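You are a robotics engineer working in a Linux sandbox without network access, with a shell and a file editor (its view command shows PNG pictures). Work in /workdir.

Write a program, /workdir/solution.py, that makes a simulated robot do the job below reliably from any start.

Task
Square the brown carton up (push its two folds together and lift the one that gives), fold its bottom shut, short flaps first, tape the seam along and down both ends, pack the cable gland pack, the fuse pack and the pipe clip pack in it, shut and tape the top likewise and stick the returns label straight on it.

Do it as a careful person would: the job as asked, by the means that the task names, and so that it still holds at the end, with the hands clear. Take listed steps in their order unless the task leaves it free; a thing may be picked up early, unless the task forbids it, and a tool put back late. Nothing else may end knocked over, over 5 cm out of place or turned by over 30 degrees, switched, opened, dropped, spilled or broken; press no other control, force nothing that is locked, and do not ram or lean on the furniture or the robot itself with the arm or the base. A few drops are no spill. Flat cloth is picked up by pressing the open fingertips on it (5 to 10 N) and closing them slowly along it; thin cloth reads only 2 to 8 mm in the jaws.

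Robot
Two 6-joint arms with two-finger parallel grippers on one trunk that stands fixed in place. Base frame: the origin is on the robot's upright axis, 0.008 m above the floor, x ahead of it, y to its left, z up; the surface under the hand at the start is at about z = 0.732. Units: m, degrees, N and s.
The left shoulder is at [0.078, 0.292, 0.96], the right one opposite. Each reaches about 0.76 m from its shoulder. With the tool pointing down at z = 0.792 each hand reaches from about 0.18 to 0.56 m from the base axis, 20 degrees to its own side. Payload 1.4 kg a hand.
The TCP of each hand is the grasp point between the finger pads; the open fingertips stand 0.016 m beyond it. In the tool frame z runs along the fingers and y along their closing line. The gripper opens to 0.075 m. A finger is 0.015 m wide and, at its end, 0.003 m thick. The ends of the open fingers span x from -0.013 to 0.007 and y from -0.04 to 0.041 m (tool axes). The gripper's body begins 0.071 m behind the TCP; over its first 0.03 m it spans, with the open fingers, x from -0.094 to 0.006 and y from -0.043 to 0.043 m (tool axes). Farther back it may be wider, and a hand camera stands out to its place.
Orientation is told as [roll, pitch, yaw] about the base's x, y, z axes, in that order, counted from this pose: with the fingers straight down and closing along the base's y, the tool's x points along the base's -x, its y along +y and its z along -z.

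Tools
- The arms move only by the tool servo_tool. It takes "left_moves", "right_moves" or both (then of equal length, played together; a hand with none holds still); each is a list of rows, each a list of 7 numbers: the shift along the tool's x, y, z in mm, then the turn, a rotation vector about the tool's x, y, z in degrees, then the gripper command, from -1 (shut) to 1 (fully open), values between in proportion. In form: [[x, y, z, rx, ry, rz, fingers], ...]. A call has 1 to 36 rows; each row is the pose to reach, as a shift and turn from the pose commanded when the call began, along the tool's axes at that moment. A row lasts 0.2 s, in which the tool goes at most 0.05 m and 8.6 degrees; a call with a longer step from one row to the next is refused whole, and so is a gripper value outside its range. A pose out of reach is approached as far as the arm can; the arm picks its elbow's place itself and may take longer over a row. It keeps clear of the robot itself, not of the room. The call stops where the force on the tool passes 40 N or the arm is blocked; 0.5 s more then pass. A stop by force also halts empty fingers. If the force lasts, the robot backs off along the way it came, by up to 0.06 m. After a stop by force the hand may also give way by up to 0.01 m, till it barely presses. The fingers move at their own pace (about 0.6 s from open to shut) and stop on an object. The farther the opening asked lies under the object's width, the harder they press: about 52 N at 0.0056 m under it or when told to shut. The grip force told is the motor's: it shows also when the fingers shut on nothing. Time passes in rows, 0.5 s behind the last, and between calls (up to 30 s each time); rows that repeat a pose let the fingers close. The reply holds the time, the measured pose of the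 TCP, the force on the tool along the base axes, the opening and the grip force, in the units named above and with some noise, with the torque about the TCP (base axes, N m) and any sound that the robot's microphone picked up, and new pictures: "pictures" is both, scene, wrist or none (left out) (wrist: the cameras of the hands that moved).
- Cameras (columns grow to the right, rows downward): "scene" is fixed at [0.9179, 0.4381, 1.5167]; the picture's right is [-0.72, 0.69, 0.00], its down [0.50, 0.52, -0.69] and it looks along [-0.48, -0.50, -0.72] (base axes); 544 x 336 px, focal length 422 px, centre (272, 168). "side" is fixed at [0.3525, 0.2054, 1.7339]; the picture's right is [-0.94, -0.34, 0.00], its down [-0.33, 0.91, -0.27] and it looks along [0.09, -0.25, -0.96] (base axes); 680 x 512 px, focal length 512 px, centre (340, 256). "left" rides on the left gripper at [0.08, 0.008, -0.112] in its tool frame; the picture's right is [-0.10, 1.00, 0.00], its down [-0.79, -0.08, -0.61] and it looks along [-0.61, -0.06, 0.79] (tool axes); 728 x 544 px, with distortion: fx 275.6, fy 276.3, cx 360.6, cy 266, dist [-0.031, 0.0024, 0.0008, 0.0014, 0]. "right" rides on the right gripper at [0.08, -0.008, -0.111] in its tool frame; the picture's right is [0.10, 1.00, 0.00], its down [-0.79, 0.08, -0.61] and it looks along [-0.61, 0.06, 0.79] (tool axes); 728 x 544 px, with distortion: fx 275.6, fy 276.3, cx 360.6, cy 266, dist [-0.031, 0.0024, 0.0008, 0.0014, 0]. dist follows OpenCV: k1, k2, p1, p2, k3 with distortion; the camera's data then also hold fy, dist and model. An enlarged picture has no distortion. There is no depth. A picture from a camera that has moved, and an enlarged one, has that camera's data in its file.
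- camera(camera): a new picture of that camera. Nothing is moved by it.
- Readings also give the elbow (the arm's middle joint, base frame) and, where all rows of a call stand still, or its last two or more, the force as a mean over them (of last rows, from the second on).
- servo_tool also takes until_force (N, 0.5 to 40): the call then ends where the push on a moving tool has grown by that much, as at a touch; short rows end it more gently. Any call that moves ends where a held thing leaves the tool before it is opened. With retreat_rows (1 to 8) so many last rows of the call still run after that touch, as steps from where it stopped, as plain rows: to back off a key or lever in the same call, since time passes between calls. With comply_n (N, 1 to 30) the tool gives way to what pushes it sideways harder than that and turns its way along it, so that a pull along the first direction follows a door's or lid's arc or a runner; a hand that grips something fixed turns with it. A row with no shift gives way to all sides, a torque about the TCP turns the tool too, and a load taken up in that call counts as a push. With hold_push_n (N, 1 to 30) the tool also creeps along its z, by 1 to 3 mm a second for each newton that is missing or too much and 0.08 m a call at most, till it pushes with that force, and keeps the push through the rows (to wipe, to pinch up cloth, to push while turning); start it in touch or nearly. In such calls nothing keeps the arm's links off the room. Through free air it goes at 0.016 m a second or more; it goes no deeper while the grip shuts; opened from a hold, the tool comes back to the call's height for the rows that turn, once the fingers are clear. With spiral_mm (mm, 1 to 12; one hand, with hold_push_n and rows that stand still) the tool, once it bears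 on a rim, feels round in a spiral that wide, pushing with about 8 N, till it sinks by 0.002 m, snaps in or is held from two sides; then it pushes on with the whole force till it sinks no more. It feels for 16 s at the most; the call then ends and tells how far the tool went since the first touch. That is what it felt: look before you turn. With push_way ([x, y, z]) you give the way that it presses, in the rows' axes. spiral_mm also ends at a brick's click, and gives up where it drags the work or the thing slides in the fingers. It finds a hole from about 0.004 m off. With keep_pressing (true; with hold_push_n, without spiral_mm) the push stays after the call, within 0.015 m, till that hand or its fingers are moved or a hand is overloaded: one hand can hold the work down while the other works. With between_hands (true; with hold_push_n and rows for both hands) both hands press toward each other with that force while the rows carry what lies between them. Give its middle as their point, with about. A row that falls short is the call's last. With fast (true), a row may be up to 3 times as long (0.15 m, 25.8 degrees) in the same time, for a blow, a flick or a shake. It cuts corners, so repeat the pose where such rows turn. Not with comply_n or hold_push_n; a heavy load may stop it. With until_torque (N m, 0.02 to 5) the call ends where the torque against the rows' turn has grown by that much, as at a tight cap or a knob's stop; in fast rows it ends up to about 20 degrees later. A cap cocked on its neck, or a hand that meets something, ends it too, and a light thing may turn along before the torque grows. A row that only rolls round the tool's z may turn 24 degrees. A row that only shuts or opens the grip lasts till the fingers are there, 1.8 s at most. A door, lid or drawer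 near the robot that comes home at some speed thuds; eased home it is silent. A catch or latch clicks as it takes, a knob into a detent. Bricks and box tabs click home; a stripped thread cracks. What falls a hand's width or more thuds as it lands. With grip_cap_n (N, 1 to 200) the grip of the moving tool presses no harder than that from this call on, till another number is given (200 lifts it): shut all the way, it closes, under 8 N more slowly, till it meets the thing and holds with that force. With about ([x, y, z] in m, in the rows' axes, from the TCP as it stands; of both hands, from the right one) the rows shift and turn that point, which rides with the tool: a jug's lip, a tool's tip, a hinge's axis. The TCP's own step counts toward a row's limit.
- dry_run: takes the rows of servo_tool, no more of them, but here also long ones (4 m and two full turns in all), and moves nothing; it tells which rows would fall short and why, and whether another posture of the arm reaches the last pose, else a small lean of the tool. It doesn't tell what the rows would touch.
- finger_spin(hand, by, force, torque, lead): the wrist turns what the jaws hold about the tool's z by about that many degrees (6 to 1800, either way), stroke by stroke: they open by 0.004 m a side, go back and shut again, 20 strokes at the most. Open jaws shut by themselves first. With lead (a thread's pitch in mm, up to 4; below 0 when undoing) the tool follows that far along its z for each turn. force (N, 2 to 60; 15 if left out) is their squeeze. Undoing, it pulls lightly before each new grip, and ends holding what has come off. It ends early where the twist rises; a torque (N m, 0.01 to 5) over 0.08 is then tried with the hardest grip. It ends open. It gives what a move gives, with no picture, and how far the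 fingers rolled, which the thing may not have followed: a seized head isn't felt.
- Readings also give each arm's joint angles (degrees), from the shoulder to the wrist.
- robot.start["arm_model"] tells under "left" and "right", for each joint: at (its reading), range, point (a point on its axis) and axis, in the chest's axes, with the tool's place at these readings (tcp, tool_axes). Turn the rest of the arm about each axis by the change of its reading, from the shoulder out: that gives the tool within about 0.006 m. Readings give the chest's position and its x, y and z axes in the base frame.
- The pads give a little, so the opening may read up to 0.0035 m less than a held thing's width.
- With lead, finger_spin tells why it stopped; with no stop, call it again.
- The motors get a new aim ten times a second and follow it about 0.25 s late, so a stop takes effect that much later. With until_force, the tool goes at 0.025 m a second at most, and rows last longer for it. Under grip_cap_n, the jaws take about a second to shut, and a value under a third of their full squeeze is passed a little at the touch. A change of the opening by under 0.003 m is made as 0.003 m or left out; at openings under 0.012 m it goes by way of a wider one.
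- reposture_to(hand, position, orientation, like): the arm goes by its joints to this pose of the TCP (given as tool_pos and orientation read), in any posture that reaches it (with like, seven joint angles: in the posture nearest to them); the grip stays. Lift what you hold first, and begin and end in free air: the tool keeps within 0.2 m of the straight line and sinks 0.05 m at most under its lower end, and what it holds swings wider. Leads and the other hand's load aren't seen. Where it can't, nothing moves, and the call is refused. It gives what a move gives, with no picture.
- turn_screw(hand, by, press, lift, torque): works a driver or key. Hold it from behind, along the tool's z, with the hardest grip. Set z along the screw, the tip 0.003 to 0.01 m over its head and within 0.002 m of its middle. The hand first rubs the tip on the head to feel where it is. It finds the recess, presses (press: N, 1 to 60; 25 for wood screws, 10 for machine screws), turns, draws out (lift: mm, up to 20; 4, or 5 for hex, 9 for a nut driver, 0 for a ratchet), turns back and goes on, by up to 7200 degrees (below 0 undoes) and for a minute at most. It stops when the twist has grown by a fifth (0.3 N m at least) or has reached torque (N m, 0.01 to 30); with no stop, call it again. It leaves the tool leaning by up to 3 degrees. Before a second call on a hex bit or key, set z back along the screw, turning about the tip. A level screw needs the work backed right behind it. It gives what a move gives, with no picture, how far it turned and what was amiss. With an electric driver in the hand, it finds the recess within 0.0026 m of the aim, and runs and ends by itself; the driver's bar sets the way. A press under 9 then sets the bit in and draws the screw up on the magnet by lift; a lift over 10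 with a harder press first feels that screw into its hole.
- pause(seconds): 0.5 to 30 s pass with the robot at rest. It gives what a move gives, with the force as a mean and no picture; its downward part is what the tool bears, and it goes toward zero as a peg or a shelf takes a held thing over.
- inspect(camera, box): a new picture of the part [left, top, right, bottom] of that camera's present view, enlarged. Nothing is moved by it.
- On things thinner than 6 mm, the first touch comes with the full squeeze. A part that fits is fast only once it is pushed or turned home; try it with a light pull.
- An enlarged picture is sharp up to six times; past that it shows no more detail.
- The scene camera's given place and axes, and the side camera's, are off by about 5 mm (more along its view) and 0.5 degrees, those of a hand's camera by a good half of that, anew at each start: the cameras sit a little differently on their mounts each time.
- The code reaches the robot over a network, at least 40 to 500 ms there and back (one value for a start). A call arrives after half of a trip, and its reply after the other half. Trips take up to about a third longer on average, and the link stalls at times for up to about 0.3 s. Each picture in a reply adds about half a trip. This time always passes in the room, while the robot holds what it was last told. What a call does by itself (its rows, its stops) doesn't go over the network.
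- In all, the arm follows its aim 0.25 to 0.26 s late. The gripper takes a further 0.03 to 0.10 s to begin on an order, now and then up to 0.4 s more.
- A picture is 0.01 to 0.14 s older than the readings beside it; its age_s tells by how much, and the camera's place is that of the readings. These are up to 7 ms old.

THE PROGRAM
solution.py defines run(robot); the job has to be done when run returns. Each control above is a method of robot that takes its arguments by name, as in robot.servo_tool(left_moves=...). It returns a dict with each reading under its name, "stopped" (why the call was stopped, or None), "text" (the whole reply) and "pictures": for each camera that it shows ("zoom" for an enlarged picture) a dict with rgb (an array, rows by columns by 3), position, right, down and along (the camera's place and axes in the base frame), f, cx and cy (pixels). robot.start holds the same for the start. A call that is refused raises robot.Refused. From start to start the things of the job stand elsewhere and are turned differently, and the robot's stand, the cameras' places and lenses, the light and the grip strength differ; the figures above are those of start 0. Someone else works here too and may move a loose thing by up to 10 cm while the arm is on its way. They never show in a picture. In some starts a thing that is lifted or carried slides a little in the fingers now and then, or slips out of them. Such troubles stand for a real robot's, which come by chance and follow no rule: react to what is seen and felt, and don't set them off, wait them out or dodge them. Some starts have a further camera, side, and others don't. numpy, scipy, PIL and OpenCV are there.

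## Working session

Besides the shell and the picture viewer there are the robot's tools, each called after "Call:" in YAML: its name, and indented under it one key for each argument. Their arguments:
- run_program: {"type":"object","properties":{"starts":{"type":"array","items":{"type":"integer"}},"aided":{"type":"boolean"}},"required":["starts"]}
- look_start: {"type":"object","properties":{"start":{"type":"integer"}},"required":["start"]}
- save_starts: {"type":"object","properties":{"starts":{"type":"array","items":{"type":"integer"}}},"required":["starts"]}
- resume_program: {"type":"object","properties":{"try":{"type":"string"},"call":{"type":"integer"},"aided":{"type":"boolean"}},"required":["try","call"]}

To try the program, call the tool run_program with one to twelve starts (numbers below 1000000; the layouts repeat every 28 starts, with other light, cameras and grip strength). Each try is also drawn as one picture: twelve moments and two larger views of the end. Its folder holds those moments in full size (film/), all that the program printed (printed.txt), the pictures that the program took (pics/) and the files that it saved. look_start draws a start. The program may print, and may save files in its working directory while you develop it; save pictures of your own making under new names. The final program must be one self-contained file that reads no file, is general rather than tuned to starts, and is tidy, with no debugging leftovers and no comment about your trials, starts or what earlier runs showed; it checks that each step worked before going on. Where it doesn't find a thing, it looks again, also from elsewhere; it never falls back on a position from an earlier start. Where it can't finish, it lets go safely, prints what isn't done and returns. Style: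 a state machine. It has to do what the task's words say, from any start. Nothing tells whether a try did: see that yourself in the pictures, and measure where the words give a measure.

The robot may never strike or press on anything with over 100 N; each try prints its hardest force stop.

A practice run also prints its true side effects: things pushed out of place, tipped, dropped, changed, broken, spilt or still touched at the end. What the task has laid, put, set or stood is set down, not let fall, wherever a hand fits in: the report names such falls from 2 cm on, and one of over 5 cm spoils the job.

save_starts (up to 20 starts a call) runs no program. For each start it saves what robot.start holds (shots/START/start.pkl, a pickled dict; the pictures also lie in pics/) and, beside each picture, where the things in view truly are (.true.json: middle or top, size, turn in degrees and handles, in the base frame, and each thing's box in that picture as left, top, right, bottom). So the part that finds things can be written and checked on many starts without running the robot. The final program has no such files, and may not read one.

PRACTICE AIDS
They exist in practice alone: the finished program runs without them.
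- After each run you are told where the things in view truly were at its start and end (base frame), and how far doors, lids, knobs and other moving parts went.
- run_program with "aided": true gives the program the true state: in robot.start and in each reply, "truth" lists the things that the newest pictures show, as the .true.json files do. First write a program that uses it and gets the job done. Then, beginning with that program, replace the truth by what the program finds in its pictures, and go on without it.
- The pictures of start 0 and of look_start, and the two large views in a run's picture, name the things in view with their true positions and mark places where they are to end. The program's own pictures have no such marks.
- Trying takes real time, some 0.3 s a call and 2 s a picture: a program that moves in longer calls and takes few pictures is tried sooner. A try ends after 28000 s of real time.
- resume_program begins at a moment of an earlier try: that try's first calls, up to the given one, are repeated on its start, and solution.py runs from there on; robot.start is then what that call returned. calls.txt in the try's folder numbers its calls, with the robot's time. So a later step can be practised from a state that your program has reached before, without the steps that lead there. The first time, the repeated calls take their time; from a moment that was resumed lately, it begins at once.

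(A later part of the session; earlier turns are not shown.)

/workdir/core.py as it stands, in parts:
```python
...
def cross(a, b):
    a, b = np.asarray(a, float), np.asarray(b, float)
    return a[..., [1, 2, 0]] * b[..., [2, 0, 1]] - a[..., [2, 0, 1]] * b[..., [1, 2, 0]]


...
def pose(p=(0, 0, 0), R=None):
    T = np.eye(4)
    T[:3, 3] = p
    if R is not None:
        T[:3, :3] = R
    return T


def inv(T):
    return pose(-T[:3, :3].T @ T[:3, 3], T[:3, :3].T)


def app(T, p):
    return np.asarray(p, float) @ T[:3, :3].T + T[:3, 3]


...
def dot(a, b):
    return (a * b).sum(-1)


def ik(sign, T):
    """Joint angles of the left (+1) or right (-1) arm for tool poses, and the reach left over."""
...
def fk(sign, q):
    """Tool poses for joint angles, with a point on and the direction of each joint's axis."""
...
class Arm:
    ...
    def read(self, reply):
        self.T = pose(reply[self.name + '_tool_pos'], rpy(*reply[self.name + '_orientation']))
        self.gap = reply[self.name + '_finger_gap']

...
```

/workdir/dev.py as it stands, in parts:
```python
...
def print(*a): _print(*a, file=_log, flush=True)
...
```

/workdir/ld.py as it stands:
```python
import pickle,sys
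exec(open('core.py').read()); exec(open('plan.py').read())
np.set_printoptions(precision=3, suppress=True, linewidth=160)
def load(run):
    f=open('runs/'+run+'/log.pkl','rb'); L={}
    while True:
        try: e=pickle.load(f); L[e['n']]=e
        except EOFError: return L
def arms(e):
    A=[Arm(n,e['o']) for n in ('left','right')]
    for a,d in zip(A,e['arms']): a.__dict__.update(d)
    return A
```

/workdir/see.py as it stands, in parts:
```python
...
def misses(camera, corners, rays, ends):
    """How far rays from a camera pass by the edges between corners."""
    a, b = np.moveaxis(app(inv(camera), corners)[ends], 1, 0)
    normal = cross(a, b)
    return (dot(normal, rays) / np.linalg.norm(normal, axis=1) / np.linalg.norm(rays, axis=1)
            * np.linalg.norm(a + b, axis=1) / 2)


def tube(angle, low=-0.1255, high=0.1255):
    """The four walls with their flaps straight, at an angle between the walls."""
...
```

```bash
cd /workdir && cat s1.py s2.py s3.py s4.py s5.py s6.py
```

```text
def square(b, top=140):
    C = flat_frame(b); cx = C[:3, 0]
    def tip(p, t, off, s):
        R = aim([s * sin(t), 0, -cos(t)], x=[0, -1, 0])
        return C @ pose(np.array(p) - R @ [0, -s * off, 0.016], R)
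    tl, tr, gl, gr = 20, 25, 0.004, 0.015; ol, orr = gl / 2 + 0.003, gr / 2 + 0.003
    b.move(Way(tip([-0.12, 0, 0.1], tl, ol, 1), gap=gl), Way(tip([0.27, 0, 0.1], tr, orr, -1), gap=gr))
    b.move(tip([-0.12, 0, 0.002], tl, ol, 1), tip([0.27, 0, 0.007], tr, orr, -1), speed=0.1); b.rep()
    for f, h in ((6, 0), (10, 0), (10, 0.02), (14, 0.025), (18, 0.03), (22, 0.03)):
        b.move(Way(tip([-0.112, 0, 0.004], tl, ol, 1), f * cx - 5 * Z), Way(tip([0.262, 0, h + 0.009], tr, orr, -1), -f * cx + (1 if h else -4) * Z), speed=0.1)
        w = b.angles((f, h)); b.rep()
        if w > 6: break
    def shape(a, f, back=False):
        ph = max(0, a - 70) * 0.6 if not back else max(0, a - 95) * 0.9
        h = np.array([0.11 + 0.04 * min(1, a / 50) - 0.06 * ph / 42, 0, 0.004])
        L = h + 0.22 * np.array([-cos(ph), 0, sin(ph)]); R = h + 0.15 * np.array([cos(a - ph), 0, sin(a - ph)])
        d = unit(R - L); F = f * C[:3, :3] @ d; k = np.interp(a, [20, 70], [0, 1])
        return (Way(tip(L - 0.004 * d, np.interp(a, [30, 70, 140], [20, 35, 48]), ol, 1), F + (0.5 if ph else -F[2] - 1) * Z),
                Way(tip(R - 0.004 * k * d, np.interp(a, [0, 70, 140], [25, 50, 58]), orr * (1 - k), -1), -F, gap=0.015 + 0.01 * (a > 40)))
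    for a, f in ((12, 14), (20, 10), (35, 7), (55, 5), (70, 5), (90, 5), (110, 5), (125, 5), (top, 5)):
        b.move(*shape(a, f), speed=0.1); b.rep(a); b.angles()
    b.zoom('scene', app(C, [0.08, 0, 0.15]), 0.3)
    for a, f in ((120, 3), (95, 1.5), (85, 0.5)):
        b.move(*shape(a, f, True), speed=0.1); b.rep(a); b.angles()
    b.move(shifted(b.left.goal, -0.04 * cx + 0.02 * Z), shifted(b.right.goal, 0.05 * cx), speed=0.05); b.angles()
    b.take(b.robot.pause(seconds=5)); b.angles()
    b.zoom('scene', app(C, [0.08, 0, 0.1]), 0.3)
def wall_way(B, s, lean, tilt=42, out=0.0, f=0.0, at=(0, 0)):
    """B: box frame (x to the right end, z = the side the hands come from). s=+1 left."""
    R = rot(X, lean) @ aim([s * sin(tilt), 0, -cos(tilt)], x=[0, -1, 0])
    return Way(B @ pose(np.array([-s * (0.114 + out), -s * at[0], at[1]]) - R @ [0, -s * 0.003, 0.016], R), s * f * B[:3, 0], 0)
def roll_plan(B0, B1):
    P = {}
    for s in (1, -1):
        best = []
        for lean in range(-70, 1, 10):
            e = [max((min(20, *(leeway(s, wall_way(B, s, lean, tilt, out=o).T) for o in (0, 0.03))), -tilt) for tilt in T) for B, T in ((B0, (30, 40, 50)), (B1, (30, 40, 50, 60, 70, 80)))]
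            best.append((round(min(e[0][0], e[1][0])), lean, -e[0][1], -e[1][1]))
        P[s] = max(best)
    return P
def roll(b, B0, B1, f=7, at=(0, 0)):
    P = roll_plan(B0, B1); print(P)
    both = lambda *L: [[wall_way(B, s, P[s][1], P[s][2] * (1 - t) + t * P[s][3], at=at, **k) for B, t, k in L] for s in (1, -1)]
    b.move(*both((shifted(B0, 0.1 * Z), 0, dict(out=0.05))), by_joints=True)
    b.move(*both((B0, 0, dict(out=0.03)), (B0, 0, {}), (B0, 0, dict(f=f))), speed=0.1); b.rep(); b.angles()
    path = []
    for t in np.linspace(0, 1, 7):
        B = blend(B0, B1, t); low = np.abs(B[2, :3]) @ [0.114, 0.079, 0.126]
        B[2, 3] = b.mem['z'] + low + 0.02; path.append((B, t, dict(f=f)))
    b.move(*both(*path), speed=0.12); b.rep(); b.angles()
    b.move(*both((B1, 1, dict(f=f)), (B1, 1, {}), (B1, 1, dict(out=0.03))), speed=0.06); b.rep(); b.angles()
def box_now(b):
    t = b.truth; P = lambda n: np.array(t['brown carton' + n]['centre'])
    if 'brown carton' in b.fresh and 'brown carton back wall' in b.fresh: c = (P('') + P(' back wall')) / 2
    else: c = (P(' left wall') + P(' right wall')) / 2
    return c, heading(P(' right wall') - P(' left wall'))
def stand_up(b, B0, B1, arm, sx):
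    def hold(B, bend, back=0.0, gap=None):
        H = B @ pose([0, 0.077, 0.0505], rot(X, -bend))
        return Way(H @ pose([0, 0, 0.055 + back], aim(-Z, x=[sx, 0, 0])), gap=gap)
    first = hold(B0, 0).T; first = turned(first, first[:3, 3], B0[:3, 0], -25)
    print([ik(arm.sign, T)[0].round() for T in (first, hold(B1, -3).T)])
    O = clutter(b) + [Block(B0, (0.25, 0.16, 0.25))]
    b.travel(b.left, pose([0.35, 0.3, 1.0], rpy(0, -30, -20)), O)
    b.travel(arm, shifted(first, 0.06 * B0[:3, 2]), O, 0.05); b.angles()
    b.go(arm, first, speed=0.1); b.rep('', arm); b.angles()
    b.go(arm, [hold(B0, 25, gap=0.02)], speed=0.1); b.rep('', arm); b.angles()
    b.grip(arm, 0, 20); b.rep('', arm); b.angles()
    arm.carry(1.0)
    for ts in ((0.15, 0.3), (0.45, 0.6), (0.75, 0.9, 1)):
        path = []
        for t in ts:
            B = blend(B0, B1, t); low = np.abs(B[2, :3]) @ [0.114, 0.079, 0.126]
            B[2, 3] = b.mem['z'] + low + 0.01; path.append(hold(B, max(-3, 25 - 80 * t)))
        b.go(arm, path, speed=0.1); b.rep('', arm); b.angles()
    arm.carry()
    b.go(arm, hold(B1, -3), speed=0.06); b.rep('', arm); b.angles()
    b.go(arm, [hold(B1, -3, gap=0.04)], rest=3)
    b.go(arm, [hold(B1, -3, 0.06)]); b.rep('', arm); b.angles()
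def short_way(B, s, a, tilt, f, lean=5, r=0.055, out=0.0, gap=0.04):
    u = np.array([s * sin(a), 0, cos(a)]); n = np.array([s * cos(a), 0, -sin(a)])
    p = np.array([-s * 0.11, 0, 0.047]) + r * u - (0.004 + out) * n
    R = rot(X, lean) @ aim([s * sin(tilt), 0, -cos(tilt)], x=[-s, 0, 0])
    return Way(B @ pose(p - R @ TIP, R), f * B[:3, :3] @ n, gap)
def shorts(b, B):
    O = clutter(b) + [Block(B, (0.25, 0.16, 0.25))]
    for arm in (b.right, b.left): b.travel(arm, short_way(B, arm.sign, 0, 45, 0, out=0.035).T, O, 0.04)
    for a, t, f in ((0, 45, 0), (20, 45, 2), (45, 45, 4), (70, 42, 4), (90, 40, 4), (110, 35, 4), (135, 25, 4), (150, 20, 4), (120, 30, 1), (90, 40, 0), (60, 45, 0), (30, 45, 0)):
        b.move(*(short_way(B, s, a, t, f) for s in (1, -1)), speed=0.1); b.rep(a); b.angles()
        if a == 135: b.zoom('scene', B[:3, 3] + 0.05 * Z, 0.2)
def stand2(b, B0, B1, arm):
    def hold(B, bend, psi, back=0.0):
        return flap_frame(B, 1, -bend) @ pose([0, 0, 0.058], rot(X, psi)) @ pose([0, 0, back], aim(-Z, x=-Y))
    def lifted(B, up):
        B = B.copy(); B[2, 3] = b.mem['z'] + np.abs(B[2, :3]) @ [0.114, 0.079, 0.126] + up; return B
    tipped = lambda a: turned(B1, app(B1, [0, -0.079, -0.126]), B1[:3, 0], a)
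    opts = []
    for psi in range(-40, 41, 10):
        first = hold(B0, 0, psi); first = turned(first, first[:3, 3], B0[:3, 0], -20)
        last = hold(tipped(22), 0, psi)
        opts.append([shifted(first, 0.06 * B0[:3, 2]), first] + [hold(lifted(blend(B0, B1, t), 0.012), 0, psi) for t in (0.25, 0.4, 0.55, 0.72)] + [last, pose(hold(B1, 0, psi)[:3, 3], last[:3, :3])])
    O = clutter(b)
    P = choose(arm, np.array(opts), [O] * 8, 0.05)
    O = O + [Block(B0, (0.25, 0.16, 0.25))]
    b.travel(b.left, pose([0.35, 0.3, 1.0], rpy(0, -30, -20)), O)
    b.travel(arm, P[0], O, 0.05); b.angles()
    b.go(arm, [P[1], Way(shifted(P[1], 0.015 * Z), gap=0.018)], speed=0.1); b.rep('', arm); b.angles()
    b.grip(arm, 0, 20); b.rep('', arm); b.angles()
    arm.carry(1.0)
    b.go(arm, list(P[2:6]), speed=0.12); b.rep('', arm); b.angles()
    arm.carry()
    b.go(arm, P[6], speed=0.06); b.rep('', arm); b.angles()
    b.go(arm, [Way(blend(P[6], P[7], t), gap=0.008 + 0.02 * t) for t in (0.25, 0.5, 0.75, 1)], speed=0.05); b.rep('', arm); b.angles()
    b.go(arm, [Way(P[7], gap=0.06), P[7] @ pose([0, 0, -0.07])], speed=0.1); b.rep('', arm); b.angles()


def fold_pair(b, B, sides, angles, gaps, others, r=0.057, shift=0.0, force=9):
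    plans = {}; extra = [[] for _ in angles]
    def scene(a):
        A = list(others)
        for s in sides: A[s] = min(a, 135)
        return clutter(b) + carton_blocks(B, A)
    for arm, side in list(zip(b.arms, sides))[::-1]:
        pts = [app(flap_frame(B, side, a), [0.003, shift[arm is b.right], r]) for a in angles]
        O = [scene(a) + e for a, e in zip(angles, extra)]
        want = unit(-Z - 0.5 * flap_frame(B, side)[:3, 0])
        out = flap_frame(B, side)[:3, 0]; facing = ATTITUDES[:, :, 1] @ out
        R = ATTITUDES[np.abs(facing) > 0.7]; facing = R[:, :, 1] @ out
        options = at(pts, R); options[..., :3, 3] -= (np.sign(facing)[:, None] * R[:, :, 1])[:, None] * np.array(gaps)[:, None] / 2
        P = choose(arm, options, O, gaps, 2 * (1 - R[:, :, 2] @ want) + 3 * (R[:, :, 0] @ out) ** 2)
        extra = [[Balls(arm.balls(ik(arm.sign, T)[0], g))] for T, g in zip(P, gaps)]
        plans[arm] = [Way(T, -min(force, a / 5) * flap_frame(B, side, a)[:3, 0], g) for T, a, g in zip(P, angles, gaps)]
    return plans, scene(angles[0])
def straddle(B, roll, pitch, gap, d, up):
    H = flap_frame(B, 1, roll)
    R = aim(cos(pitch) * B[:3, 0] - sin(pitch) * H[:3, 2], x=-H[:3, 2])
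    inner = app(B, [-0.078, 0.075 - d, 0.051 + up])
    return pose(inner + gap / 2 * H[:3, 0] - R @ [0.01, 0, 0.016], R)
def others(arm, P, gaps):
    return [[Balls(arm.balls(ik(arm.sign, T)[0], g) * [1, 1, 1, 1.3])] for T, g in zip(P, np.broadcast_to(gaps, len(P)))]
def cover(B, a, pitch, yaw=0, x=-0.06, r=0.05):
    gap = min(0.075, 2 * (0.075 - r * sin(a)))
    R = rot(Z, yaw) @ aim(cos(pitch) * B[:3, 0] - sin(pitch) * Z, x=-B[:3, 0] - Z)
    return Way(pose(app(B, [x, 0, 0.0525 + r * cos(a)]) - R @ [0.011, 0, 0.016], R), gap=gap)
def longs(b, B, rest=75):
    L, R = b.arms; C = clutter(b); by = B[:3, 1]
    scene = lambda s, a1=0, a2=0: C + carton_blocks(B, (s, a1, s, a2))
    steps = [(15, 0.065, 0.022, 0.10), (15, 0.065, 0.022, 0.03), (15, 0.065, 0.02, 0), (35, 0.035, 0.011, 0), (60, 0.01, 0.007, 0.002)]
    gaps = [s[1] for s in steps]
    loose = lambda O: O[:len(C) + 3] + O[len(C) + 4:]
    S = choose(L, np.array([[straddle(B, r, p, g, d, u) for r, g, d, u in steps] for p in range(10, 56, 5)]), [scene(rest), scene(rest), scene(92), loose(scene(92)), loose(scene(92, 0, 30))], gaps)
    pts = [app(B, [0.065, -0.02, 0.049 + u]) for u in (0.09, 0.035, 0, 0, 0)]
    lean = 1 + ATTITUDES[:, 2, 2]
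    P = choose(R, at(pts, ATTITUDES), [o + e for o, e in zip([scene(rest), scene(rest), scene(92), scene(92, 30), scene(92, 55)], others(L, S, gaps))], 0, 2 * lean)
    A = (0, 0, 15, 30, 45, 60, 75, 90)
    pts = [app(flap_frame(B, 3, a), [0.003 if i else 0.03, -0.005, 0.06]) for i, a in enumerate(A)]
    Q = choose(R, at(pts, ATTITUDES), [scene(90, 58, a) + others(L, S[-1:], 0)[0] for a in A], 0, 2 * (1 - ATTITUDES[:, :, 2] @ unit(by - Z)))
    b.travel(R, P[0], scene(rest), 0); b.travel(L, S[0], scene(rest), gaps[0])
    for k in range(1, 5):
        assert b.move(Way(S[k], -2 * Z * (k > 1), gaps[k]), Way(P[k], -2 * Z * (k > 1)), speed=0.08); b.angles()
    b.grip(L, 0, 25); b.rep(); b.angles()
    b.move(Way(S[4], -6 * Z), P[0], speed=0.1); b.angles()
    b.travel(R, Q[0], scene(90, 58), 0)
    b.go(R, Q[1], speed=0.06); b.settle(R, blocked=[by])
    L.carry(contact=app(inv(S[4]), app(B, [-0.005, 0.06, 0.06])))
    for a, r, f in ((3, .06, 4), (8, .06, 7), (15, .061, 9), (25, .062, 10), (35, .063, 10), (50, .062, 9), (65, .06, 8), (80, .06, 8), (90, .06, 9)):
        H = flap_frame(B, 3, a); F = -f * H[:3, 0]
        assert b.move(Way(S[4], -3 * Z - (F @ by) * by), Way(at(app(H, [0.003, -0.005, r]), Q[1][:3, :3])[0], F), speed=0.06)
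        b.rep(a); b.angles()
        assert b.fresh['brown carton front bottom flap']['now'] > a - 22
    L.carry()
    b.zoom('scene', B[:3, 3] + 0.05 * Z, 0.2)
    H = flap_frame(B, 1, 40); back = turned(S[4], H[:3, 3], H[:3, 1], 22)
    b.move([Way(back, gap=0.008), Way(shifted(back, 0.010 * H[:3, 0] + 0.008 * Z), gap=0.05)], Way(Q[-1], -13 * Z), speed=0.06, rest=2); b.angles()
    b.move(L.goal @ pose([0, 0, -0.07]), speed=0.1); b.angles()
    g = 0.05
    def press(a, up=0):
        T = cover(B, 90, 45).T
        return shifted(T, app(flap_frame(B, 1, a), [0.003, 0.06, 0.052]) - app(flap_frame(B, 1, 90), [0.003, 0.06, 0.052]) + up * Z)
    b.travel(L, press(15, 0.04), scene(90, 35, 90), g)
    for a in (15, 35, 50, 70, 90):
        b.go(L, Way(press(a), -np.interp(a, [35, 70], [0, 5]) * flap_frame(B, 1, a)[:3, 0]), speed=0.08); b.rep(a); b.angles()
    b.move(Way(press(90), -13 * Z), Q[-1], speed=0.05); b.go(R, shifted(Q[-1], 0.06 * Z - 0.03 * by)); b.rep(); b.angles()
    b.zoom('scene', B[:3, 3] + 0.05 * Z, 0.2)
ROLLER = np.array([0.105, -0.0555, 0.029])
GUN_BALLS = np.array([(0.03 * cos(a), 0.03 * sin(a), 0.029, 0.031) for a in range(0, 360, 60)] + [(0.07, -0.04, 0.029, 0.028), (0.092, -0.05, 0.015, 0.016), (0.092, -0.05, 0.043, 0.016)] + [(x, -0.02, 0.029, 0.018) for x in (-0.08, -0.11, -0.14, -0.17)])
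def gun_grip(tau, gx=-0.085, flip=True, z=0.02):
    return pose([gx, -0.02, z], aim([sin(tau), 0, -cos(tau)], y=[0, -1 if flip else 1, 0]))
def gun_at(p, t, pitch):
    R = aim(cross(Z, t), x=-(cos(45 - pitch) * t + sin(45 - pitch) * Z))
    return pose(p - R @ ROLLER, R)
def look_pose(b, arm, p, O, dist=0.3, want=-Z):
    along = unit([-0.61, -0.06 * arm.sign, 0.79])
    return choose(arm, at(p, ATTITUDES, np.array([0.08, 0.008 * arm.sign, -0.112]) + dist * along), [O], arm.gap, 4 * (1 - ATTITUDES @ along @ want))[0]
def pick_gun(b, G, flip, O, taus=(20,), then=None):
    R = b.right
    opts = np.array([[g @ gun_grip(t, flip=flip) for g in [shifted(G, 0.07 * Z), G] + ([shifted(then, 0.02 * Z), then] if then is not None else [])] for t in taus])
    P = choose(R, opts, [clutter(b, False)] * opts.shape[1], 0.05)
    b.travel(R, P[0], O + [Block(G, (0.3, 0.13, 0.06), (-0.038, -0.003, 0.03))], 0.05)
    b.go(R, P[1], speed=0.1); b.settle(R); b.grip(R, 0); b.rep('gun', R)
    H = inv(P[1]) @ G
    R.carry(4.3, app(H, [0, -0.01, 0.029]), app(H, ROLLER), np.column_stack([app(H, GUN_BALLS[:, :3]), GUN_BALLS[:, 3]]))
    b.mem['H'] = inv(H)
    if then is None: return b.go(R, P[0], speed=0.1)
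    b.go(R, [shifted(P[1], 0.02 * Z), P[2]], speed=0.1); b.go(R, P[3], speed=0.04); R.carry(); b.grip(R, 0.05); b.go(R, shifted(P[3], 0.07 * Z))
def rays(c, px):
    px = np.asarray(px, float).reshape(-1, 1, 2)
    K = np.array([[c['f'], 0, c['cx']], [0, c.get('fy', c['f']), c['cy']], [0, 0, 1]])
    u = cv2.undistortPoints(px, K, np.array(c.get('dist', [0.0] * 5), float))[:, 0]
    return u[:, :1] * c['right'] + u[:, 1:] * c['down'] + c['along']
def ground(c, px, z):
    d = rays(c, px); return c['position'] + d * (z - c['position'][2]) / d[:, 2:]
def see_gun(c, z):
    hsv = cv2.cvtColor(np.asarray(c['rgb'], np.uint8), cv2.COLOR_RGB2HSV)
    n, lab, st, _ = cv2.connectedComponentsWithStats(cv2.morphologyEx(cv2.inRange(hsv, (95, 110, 50), (125, 255, 255)), cv2.MORPH_CLOSE, np.ones((3, 3))))
    hub = handle = None
    for k in range(1, n):
        if st[k, 4] < 200: continue
        px = np.argwhere(lab == k)[:, ::-1]; P = ground(c, px, z + 0.053)[:, :2].astype(np.float32)
        m, size, a = cv2.minAreaRect(P * 1000); print(m, size)
        if min(size) > 55 and max(size) < 95: hub = np.array(m) / 1000
        if min(size) < 55 and 90 < max(size) < 160: handle = np.array(cv2.minAreaRect(ground(c, px, z + 0.029)[:, :2].astype(np.float32) * 1000)[0]) / 1000
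    return pose([*hub, z], rot(Z, heading(hub - handle) - heading([0.123, 0.02])))
class Taper:
    def __init__(s, b, B):
        s.b, s.B, s.R, s.t = b, B, b.right, -B[:3, 0]
    def W(s, x, z, pitch, f=(0, 0)):
        return Way(gun_at(app(s.B, [x, 0, z]), s.t, pitch) @ s.b.mem['H'], f[0] * s.B[:3, 0] + f[1] * Z)
    def say(s, tag):
        R, B = s.R, s.B; h = re.findall('heard: (.*)', s.b.o['text'])
        print(s.b.robot.n, tag, fmt(app(inv(B), app(R.T, R.contact)), 1000), 'e', fmt(B[:3, :3].T @ R.error(), 1000), 'F', *(B[:3, :3].T @ R.push()).round(1), *h)
        return h
    def step(s, x, z, pitch, f=(0, 0), blocked=(), tag='', speed=0.03):
        if blocked is not None: s.R.correct(blocked)
        assert s.b.go(s.R, s.W(x, z, pitch, f), speed=speed)
        return s.say(tag)
    def shot(s, x=0.1, r=0.08): s.b.zoom('scene', app(s.B, [x, 0, 0.03]), r); s.b.angles()
```

```bash
cd /workdir && cat e9.py e12.py e13.py e14.py e15.py; cat top.py mont.py; ls runs | tail -20; ls shots/0 shots/0/pics
```

```text
def run(robot):
    b = Dev(robot); L, R = b.arms; B = b.mem['B']; T = Taper(b, B); off = pose([-0.004, 0.002, 0.008]); B0 = B @ inv(off)
    B1 = shifted(turned(B0, app(B0, [0.06, 0, 0]), Z, 27), [0.0, -0.03, 0]); T1 = Taper(b, B1 @ off)
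    O = clutter(b, False) + carton_blocks(B0, (90,) * 4)
    bb = np.array([R.balls(ik(-1, T1.W(*w).T)[0]) for w in ((-0.105, 0.07, -18), (-0.13, 0.06, 0), (-0.126, 0.0, 3), (-0.135, 0.0, -30))]); bb[:, :48, 3] += 0.02
    P = choose(L, at([app(B1, [-0.09, 0.06, 0.047 + u]) for u in (0.015, 0)], ATTITUDES), [carton_blocks(B1, (90,) * 4) + [Balls(bb.reshape(-1, 4))]] * 2, 0)
    T.step(-0.07, 0.085, -30)
    P0 = at([app(B0, [-0.09, 0.06, 0.047 + u]) for u in (0.025, 0)], P[0][:3, :3])
    b.travel(L, P0[0], O, 0); b.settle(L); b.go(L, [P0[1], Way(P0[1], -3 * Z)], speed=0.04, rest=2)
    b.move(Way(P[1], -2 * Z + 2 * unit(P[1][:3, 3] - P0[1][:3, 3])), T1.W(-0.07, 0.085, -30), speed=0.04); b.rep('', L); b.angles()
    b.go(L, Way(shifted(L.goal, L.error() * [1, 1, 0]), -12 * Z)); b.angles()
    c = b.truth['brown carton']; B = pose(c['centre'], rot(Z, c['yaw'])) @ pose([0, 0.077, 0]) @ off; b.mem['B'] = B; T = Taper(b, B); t = T.t
    for x, z, p in ((-0.11, 0.07, -15), (-0.122, 0.068, -8), (-0.132, 0.06, 0), (-0.132, 0.045, 3)): T.step(x, z, p)
    T.step(-0.126, 0.044, 3, (2, 0), [t])
    for z in np.arange(0.044, -0.002, -0.009): T.step(-0.126, z, 3, (5.5, 0), [t])
    b.angles()
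    for p in range(-2, -36, -4):
        x = -0.114 - max(0.012, 0.026 * sin(45 - p) - 0.012 * cos(45 - p))
        if 'snap' in ''.join(T.step(x, z, p, (5.5, 0), [t], tag=p)): break
    else:
        for f in (7, 9):
            if 'snap' in ''.join(T.step(x, z, p, (f, 0), [t], tag=f)): break
    T.step(x, z, p, (0, 0), [t]); T.step(x - 0.03, z, -15); b.angles()
    b.cam('left')
def turn(b, B, there, around, f=7):
    L, R = b.arms; path = quarter_turn(B, there, b.mem['z'])
    P, Q = plan_turn(b.arms, path, around); print(P.cost, Q.cost)
    O = around + [Block(B, (0.228, 0.158, 0.178), (0, 0, 0.0365))]
    b.travel(R, Q.poses[0], O, 0); b.travel(L, P.poses[0], O, 0.06); b.settle(L, R)
    def ways(ks, f, w=0.5): return [[Way(p.poses[k], s * f * path[k][:3, 0] + w * Z) for k in ks] for p, s in ((P, 1), (Q, -1))]
    b.move(*ways([1], 0, 0), speed=0.06); b.rep(); b.angles()
    b.move(*ways([1], 3, 0)); b.move(*ways([1], f, 0)); b.rep(); b.angles()
    for ks in ((2,), (3,), (4,), (5,), (6,), (7,)):
        b.move(*ways(ks, f), speed=0.06); b.rep(); b.angles()
    b.move(*ways([7], 3, 0)); b.move(*ways([7], 0, 0)); b.move(*ways([8], 0, 0), speed=0.06); b.angles()
    print('want', fmt(app(path[-1], [0, 0, 0]), 1000), 'is', box_now(b))
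    return path[-1]
def run(robot):
    b = Dev(robot); L, R = b.arms; z = b.mem['z']
    B = pose([0.509, -0.079, z + 0.079], rot(Z, -50) @ rot(X, 90))
    O = clutter(b, False) + [Block(b.mem['G'], (0.3, 0.13, 0.06), (-0.038, -0.003, 0.03))]
    B = turn(b, B, pose([0.46, -0.12, 0.8], rot(Z, -50)), O)
    b.mem['B'] = B; b.cam('scene'); b.save()
def run(robot):
    b = Dev(robot); L, R = b.arms; C = flat_frame(b); cx, cy = C[:3, 0], C[:3, 1]
    P = at([app(C, [0.24, 0, u]) for u in (0.05, 0.008)], C[:3, :3] @ aim([-0.5, 0, -1], x=-Y))
    b.go(R, Way(P[0], gap=0.075)); b.go(R, [P[1], Way(P[1], -25 * Z)], speed=0.04)
    for name, Rt in (('end', np.eye(3)), ('-x26', rot(Y, 26)), ('+x20', rot(Y, -20)), ('side40', rot(X, 40))):
        A = C[:3, :3] @ aim(-Z, x=-Y) @ Rt
        for pn, p in (('shortwall', (-0.03, -0.015)), ('longwall', (0.08, -0.015)), ('shortflap', (-0.03, -0.11))):
            P = at([app(C, [*p, u]) for u in (0.035, 0.008)], A)
            b.go(L, Way(P[0], gap=0)); b.go(L, [P[1], Way(P[1], -7 * Z)], speed=0.04)
            p0 = app(L.T, TIP); out = []
            for f in (1.5, 3, 4.5):
                b.go(L, Way(P[1], -7 * Z + f * cy), rest=5)
                out.append('d %.1f F %.1f/%.1f' % (1000 * (app(L.T, TIP) - p0) @ cy, L.push() @ cy, -L.push()[2]))
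            print(name, A[:, 2].round(1), pn, 'z %.1f' % (1000 * (p0[2] - C[2, 3])), *out)
            b.go(L, [Way(P[1], -7 * Z), P[1], P[0]])
    b.angles()
def label_grip(tilt, side, slant=0, depth=0.013):
    R = rot(Z, slant) @ aim([0, cos(tilt), -sin(tilt)], x=[side, 0, 0])
    return pose(np.array([0, -0.057 + depth, 0]) - R @ (TIP + [0.003, 0, 0]), R)
def lab(b, tag):
    t = b.fresh.get('returns label'); print(b.robot.n, tag, t and (fmt(t['centre'], 1000), fmt(t['size'], 1000), t['yaw'], t['tilt'], fmt(t['foot_top_z'], 1000)), 'gap %.1f' % (b.left.gap * 1000))
def run(robot):
    b = Dev(robot); L, R = b.arms; z = b.mem['z']
    B = pose([0.392, -0.0945, z + 0.1265], rot(Z, -70)); b.mem['B'] = B
    t = b.truth['returns label']; F = pose(t['centre'], rot(Z, t['yaw']))
    b.truth.pop('returns label')
    O = clutter(b, False) + carton_blocks(B, (90,) * 4)
    ways = [(t, s, a) for t in (15, 20, 25, 30, 35, 40, 45) for s in (1, -1) for a in (0,)]
    P = Options(L, [[F @ pose(d) @ label_grip(*w) for d in ((0, -0.035, 0.0), (0, 0, 0))] for w in ways], [O, O], 0.02, np.array([w[0] / 30 for w in ways])).best()
    print(P.cost, P.poses[0][:3, :3], leeway(1, P.poses))
    b.zoom('scene', F[:3, 3], 0.1)
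    b.travel(L, P.poses[0], O, 0.02); b.settle(L); b.cam('left')
    b.go(L, P.poses[1], speed=0.04); b.settle(L); b.zoom('scene', F[:3, 3], 0.1); lab(b, 'in')
    b.grip(L, 0, 20); lab(b, 'grip'); b.zoom('scene', F[:3, 3], 0.1); b.cam('left')
    for d in ((0, -0.005, 0.015), (0, -0.01, 0.04), (0, -0.02, 0.08), (0, -0.03, 0.14)):
        b.go(L, shifted(P.poses[1], F[:3, :3] @ d), speed=0.04); b.rep('', L); lab(b, d); b.zoom('scene', F[:3, 3] + d[2] / 2 * Z, 0.13)
    b.cam('left'); b.mem['LG'] = inv(F) @ P.poses[1]; b.save()
def label_grip(tilt, side, slant=0, depth=0.013):
    R = rot(Z, slant) @ aim([0, cos(tilt), -sin(tilt)], x=[side, 0, 0])
    return pose(np.array([0, -0.057 + depth, 0]) - R @ (TIP + [0.003, 0, 0]), R)
def lab(b, tag):
    t = b.fresh.get('returns label'); print(b.robot.n, tag, t and (fmt(t['centre'], 1000), fmt(t['size'], 1000), t['yaw'], t['tilt'], fmt(t['foot_top_z'], 1000)), 'gap %.1f' % (b.left.gap * 1000))
def run(robot):
    b = Dev(robot); L, R = b.arms; B = b.mem['B']; P = L.goal; Q = R.goal; bx = B[:3, 0]
    b.go(R, Way(Q, -13 * Z)); b.grip(L, 0.012)
    for d in (0.005, 0.01, 0.015, 0.02, 0.03, 0.05):
        b.go(L, shifted(P, -d * bx), speed=0.03); b.rep('', L); lab(b, d)
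    b.go(L, shifted(P, -0.1 * bx + 0.05 * Z))
    b.go(R, [Q, shifted(Q, 0.025 * Z)], speed=0.04); lab(b, 'up'); Q = shifted(Q, -0.043 * bx)
    b.go(R, [shifted(Q, 0.025 * Z), Q, Way(Q, -7 * Z), Q, shifted(Q, 0.025 * Z)], speed=0.04); b.go(R, shifted(Q, [-0.1, -0.1, 0.1])); lab(b, 'done'); b.angles()
    b.zoom('scene', app(B, [0, 0.03, 0.05]), 0.1); b.zoom('scene', [0.72, -0.2, 0.8], 0.13)
import pickle,cv2,numpy as np,json,glob
def proj(c,P):
    d=P-c['position']; z=d@c['along']
    return c['cx']+c['f']*(d@c['right'])/z, c['cy']+c['f']*(d@c['down'])/z
res=0.0038
xs=np.arange(1.0,0.1,-res); ys=np.arange(0.65,-0.8,-res)
ims=[]
for s in range(28):
    d=pickle.load(open(f'shots/{s}/start.pkl','rb'))
    T={t['name']:t for f in glob.glob(f'shots/{s}/pics/*.true.json') for t in json.load(open(f))['things']}
    z=T['fuse pack']['foot_top_z'][0]
    P=np.stack([*np.meshgrid(xs,ys,indexing='ij'),np.full((len(xs),len(ys)),z)],-1)
    out=np.zeros(P.shape,np.uint8)
    for cam in ('scene','side'):
        c=d['pictures'][cam]; u,v=proj(c,P); H,W=c['rgb'].shape[:2]
        im=cv2.remap(c['rgb'][:,:,::-1],u.astype('f4'),v.astype('f4'),cv2.INTER_LINEAR)
        ok=(u>0)&(v>0)&(u<W-1)&(v<H-1); out[ok]=im[ok]
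    px=lambda x,y:(int((0.65-y)/res),int((1-x)/res))
    for y in (0.3,-0.3): cv2.circle(out,px(0.06,y),int(0.486/res),(0,255,0),1)
    cv2.line(out,px(0.1,0),px(1,0),(255,255,0),1)
    cv2.putText(out,str(s),(5,20),0,0.7,(0,255,255),2); ims.append(out)
cv2.imwrite('v/m.png',np.vstack([np.hstack(ims[i:i+4]) for i in range(0,28,4)]))
import sys,cv2,numpy as np
def mont(files,out,cols=2,w=None):
    ims=[cv2.imread(f) for f in files]
    if w: ims=[cv2.resize(i,None,fx=w/i.shape[1],fy=w/i.shape[1],interpolation=cv2.INTER_AREA) for i in ims]
    H=max(i.shape[0] for i in ims);W=max(i.shape[1] for i in ims)
    o=[]
    for f,i in zip(files,ims):
        c=np.zeros((H,W,3),np.uint8);c[:i.shape[0],:i.shape[1]]=i
        cv2.putText(c,f.split('/')[-1][:-4],(3,14),0,0.45,(0,255,255),1);o.append(c)
    while len(o)%cols:o.append(o[0]*0)
    cv2.imwrite(out,np.vstack([np.hstack(o[i:i+cols]) for i in range(0,len(o),cols)]))
if __name__=='__main__':
    mont(sys.argv[4:],sys.argv[1],int(sys.argv[2]),int(sys.argv[3]) or None)
047_start22
048_start22
049_start22
050_start22
051_start22
052_start22
053_start22
054_start22
055_start22
056_start22
057_start22
058_start22
059_start22
060_start22
061_start22
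062_start22
063_start1
063_start13
063_start22
063_start7
shots/0:
pics
start.pkl

shots/0/pics:
000_left.json
000_left.png
000_left.true.json
000_right.json
000_right.png
000_right.true.json
000_scene.json
000_scene.png
000_scene.true.json
000_side.json
000_side.png
000_side.true.json
```

View /workdir/start0/pics/000_scene.png

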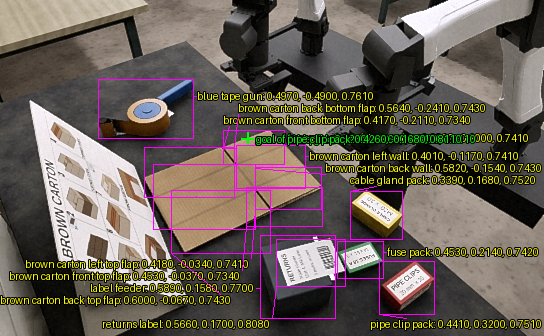

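```bash
cd /workdir && python3 top.py && python3 -c "
import json
for t in json.load(open('shots/0/pics/000_scene.true.json'))['things']: print(t)
print({k:v for k,v in json.load(open('shots/0/pics/000_scene.true.json')).items() if k!='things'})"
```

```text
{'name': 'brown carton', 'centre': [0.435, -0.124, 0.734], 'size': [0.22, 0.101, 0.004], 'yaw': -12.0, 'tilt': 0, 'foot_top_z': [0.732, 0.736]}
{'name': 'cable gland pack', 'centre': [0.339, 0.168, 0.752], 'size': [0.1, 0.054, 0.04], 'yaw': -89.0, 'tilt': 0, 'foot_top_z': [0.732, 0.772], 'box': [350, 191, 402, 239]}
{'name': 'brown carton inside', 'top': [0.426, -0.168, 0.811], 'size': [0.208, 0.138], 'yaw': -12.0}
{'name': 'fuse pack', 'centre': [0.453, 0.214, 0.742], 'size': [0.078, 0.054, 0.02], 'yaw': -22.0, 'tilt': 0, 'foot_top_z': [0.732, 0.752], 'box': [337, 241, 383, 278]}
{'name': 'pipe clip pack', 'centre': [0.441, 0.32, 0.751], 'size': [0.095, 0.05, 0.038], 'yaw': 171.0, 'tilt': 0, 'foot_top_z': [0.732, 0.77], 'box': [379, 261, 434, 314]}
{'name': 'returns label', 'centre': [0.566, 0.17, 0.808], 'size': [0.076, 0.114, 0.0], 'yaw': -117.0, 'tilt': 0, 'foot_top_z': [0.807, 0.808], 'box': [276, 239, 345, 286]}
{'name': 'brown carton left bottom flap', 'centre': [0.383, -0.2, 0.741], 'handles': [[0.401, -0.234, 0.741]], 'moves': 'turns', 'axis': [0.98, -0.2, 0.03], 'pivot': [0.391, -0.163, 0.741], 'now': 0.0, 'shut_open': [90.0, 0.0], 'box': [223, 130, 284, 164]}
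{'name': 'brown carton left wall', 'centre': [0.401, -0.117, 0.741], 'moves': 'turns', 'axis': [-0.2, -0.98, 0.0], 'pivot': [0.474, -0.132, 0.742], 'now': 2.0, 'shut_open': [90.0, 0.0], 'box': [236, 145, 305, 188]}
{'name': 'brown carton front bottom flap', 'centre': [0.417, -0.211, 0.734], 'handles': [[0.376, -0.233, 0.734]], 'moves': 'turns', 'axis': [-0.98, 0.2, 0.0], 'pivot': [0.425, -0.174, 0.734], 'now': 0.0, 'shut_open': [90.0, 0.0], 'box': [223, 148, 236, 164]}
{'name': 'brown carton left top flap', 'centre': [0.418, -0.034, 0.741], 'handles': [[0.424, -0.005, 0.741]], 'moves': 'turns', 'axis': [-0.98, 0.2, -0.03], 'pivot': [0.41, -0.071, 0.741], 'now': 0.0, 'shut_open': [90.0, 0.0], 'box': [255, 167, 321, 209]}
{'name': 'brown carton front top flap', 'centre': [0.453, -0.037, 0.734], 'handles': [[0.459, -0.008, 0.734]], 'moves': 'turns', 'axis': [0.98, -0.2, 0.0], 'pivot': [0.445, -0.074, 0.734], 'now': 0.0, 'shut_open': [90.0, 0.0], 'box': [246, 187, 322, 226]}
{'name': 'label feeder', 'centre': [0.589, 0.158, 0.77], 'size': [0.12, 0.118, 0.075], 'yaw': -117.0, 'tilt': 0, 'foot_top_z': [0.732, 0.807], 'box': [260, 235, 335, 318]}
{'name': 'brown carton back bottom flap', 'centre': [0.564, -0.241, 0.743], 'handles': [[0.593, -0.278, 0.743]], 'moves': 'turns', 'axis': [0.98, -0.2, 0.0], 'pivot': [0.572, -0.204, 0.743], 'now': 0.0, 'shut_open': [90.0, 0.0], 'box': [144, 147, 234, 197]}
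{'name': 'brown carton back wall', 'centre': [0.582, -0.154, 0.743], 'moves': 'turns', 'axis': [-0.2, -0.98, 0.0], 'pivot': [0.69, -0.177, 0.741], 'now': 178.0, 'shut_open': [90.0, 0.0], 'box': [153, 164, 255, 229]}
{'name': 'brown carton back top flap', 'centre': [0.6, -0.067, 0.743], 'handles': [[0.606, -0.038, 0.743]], 'moves': 'turns', 'axis': [-0.98, 0.2, 0.0], 'pivot': [0.592, -0.105, 0.743], 'now': 0.0, 'shut_open': [90.0, 0.0], 'box': [171, 190, 270, 253]}
{'name': 'blue tape gun', 'centre': [0.497, -0.49, 0.761], 'size': [0.307, 0.125, 0.058], 'yaw': 8.0, 'tilt': 0, 'foot_top_z': [0.732, 0.79], 'handles': [[0.407, -0.521, 0.761]], 'box': [98, 79, 193, 138]}
{'time_s': 0.0}
```

View /workdir/v/m.png

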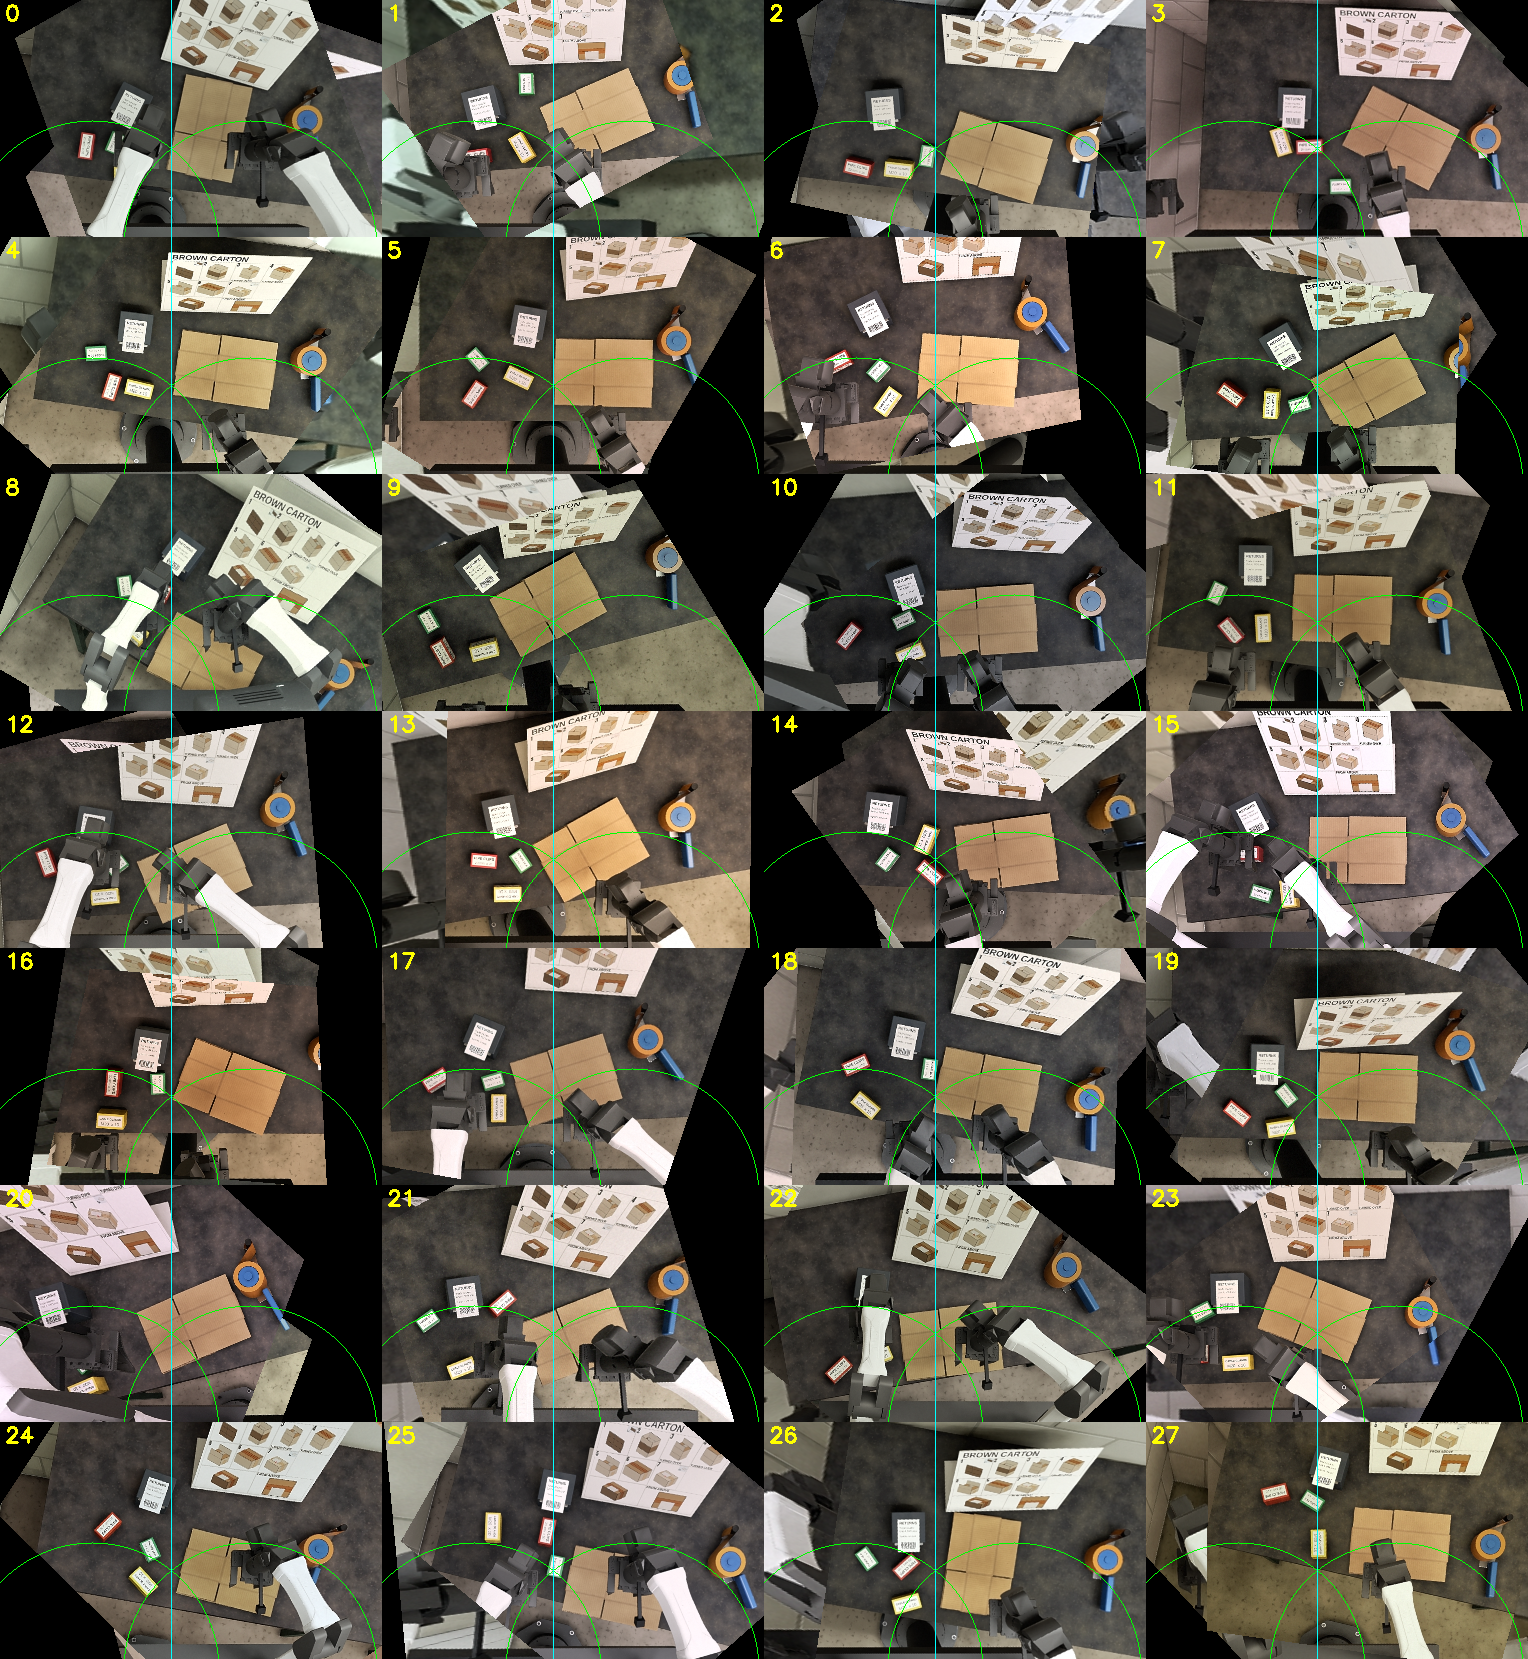

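```bash
cd /workdir && cat > cal2.py <<'EOF'
exec(open('ld.py').read()); exec(open('see.py').read())
def small(v): return pose(v[:3],Rotation.from_rotvec(v[3:],degrees=True).as_matrix())
out=pickle.load(open('cal.pkl','rb'))
def grav(sign,q):
    T,P,A=fk(sign,q)
    ms=[(1.5,(P[1]+P[2])/2,2),(1.0,(P[2]+P[3])/2,3),(0.45,(P[3]+P[4])/2+0.05*sign*A[4],4),(0.4,P[4],5),(0.8,app(T,[-0.035,0,-0.1]),6)]
    t=np.zeros(6)
    for m,p,n in ms: t[:n]+=dot(cross(A[:n],p-P[:n]),-9.81*m*Z)
    return t
groups=dict(off=[1.5]*6,mount=[.003]*3+[.3]*3,flex=[.01,.3,.3,1,1,1],sgn=[.01,.3,.3,1,1,1],back=[.5]*6,scale=[.02]*6,base=[.003]*3+[.3]*3)
def fit(s,sign,use,show=False):
    C=out[s][0]; corners0=np.concatenate(tube(2)); corners=app(C,corners0); D=[]
    for d in out[s][1:]:
        ok=np.abs(misses(d['T'],corners,d['rays'],d['ends']))<.0015
        if d['sign']==sign and ok.sum()>0.55*d['n']:
            q=ik(sign,d['tool'])[0]; D.append(dict(d,rays=d['rays'][ok],ends=d['ends'][ok],q=q,g=grav(sign,q),M=inv(d['tool'])@d['T0']))
    prior=np.concatenate([groups[u] for u in use]+[[.0004]*3+[.01,.01,.3]])
    def cams(x):
        p={u:np.zeros(6) for u in groups}; p.update(zip(use,x.reshape(-1,6)))
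        S=pose([.06,.3*sign,.96])
        return [S@small(p['base'])@inv(S)@fk(sign,d['q']+p['off']+p['flex']*d['g']+p['sgn']*np.tanh(d['g']/.05)+p['back']*d['lead']+p['scale']*(d['q']-[0,40,90,0,90,0]))[0]@d['M']@small(p['mount']) for d in D]
    def res(x):
        c=app(pose(C[:3,3])@small(x[-6:])@pose(R=C[:3,:3]),corners0)
        return np.concatenate([misses(T,c,d['rays'],d['ends']) for T,d in zip(cams(x),D)])
    r=least_squares(lambda x:np.r_[res(x)/.003,x/prior],np.zeros(len(prior)),x_scale=prior)
    floor=np.concatenate([misses(d['T'],corners,d['rays'],d['ends']) for d in D])
    if show:
        print(s,sign,*[(u,(v*([1e3]*3+[1]*3 if u in('mount','base') else 1)).round(2).tolist()) for u,v in zip(use,r.x.reshape(-1,6))])
    return 1000*np.sqrt(np.mean(res(r.x)**2)),1000*np.sqrt(np.mean(floor**2))
if __name__=='__main__':
  for use in (['off','mount'],['off','mount','flex'],['off','mount','sgn'],['off','mount','back'],['off','mount','scale'],['off','mount','base'],['off','mount','flex','sgn','back'],list(groups)):
    R=np.array([fit(s,g,use) for s in out for g in (1,-1)]); print(use,R[:,0].round(2))
  print(R[:,1].round(2))
EOF
python3 cal2.py
```

```text
['off', 'mount'] [1.66 1.47 1.66 1.53 1.46 1.5  1.23 1.38]
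['off', 'mount', 'flex'] [1.51 1.32 1.56 1.3  1.4  1.19 1.12 1.21]
['off', 'mount', 'sgn'] [1.55 1.33 1.65 1.32 1.36 1.51 1.22 1.29]
['off', 'mount', 'back'] [1.21 1.31 1.42 1.36 1.15 1.11 1.17 1.21]
['off', 'mount', 'scale'] [1.42 1.26 1.54 1.2  1.34 1.24 1.14 1.19]
['off', 'mount', 'base'] [1.44 1.27 1.61 1.33 1.44 1.15 1.2  1.2 ]
['off', 'mount', 'flex', 'sgn', 'back'] [1.15 1.13 1.14 1.05 0.96 0.89 1.05 1.03]
['off', 'mount', 'flex', 'sgn', 'back', 'scale', 'base'] [0.99 0.91 1.02 0.89 0.9  0.74 0.99 0.85]
[0.54 0.53 0.55 0.48 0.53 0.47 0.53 0.49]
```

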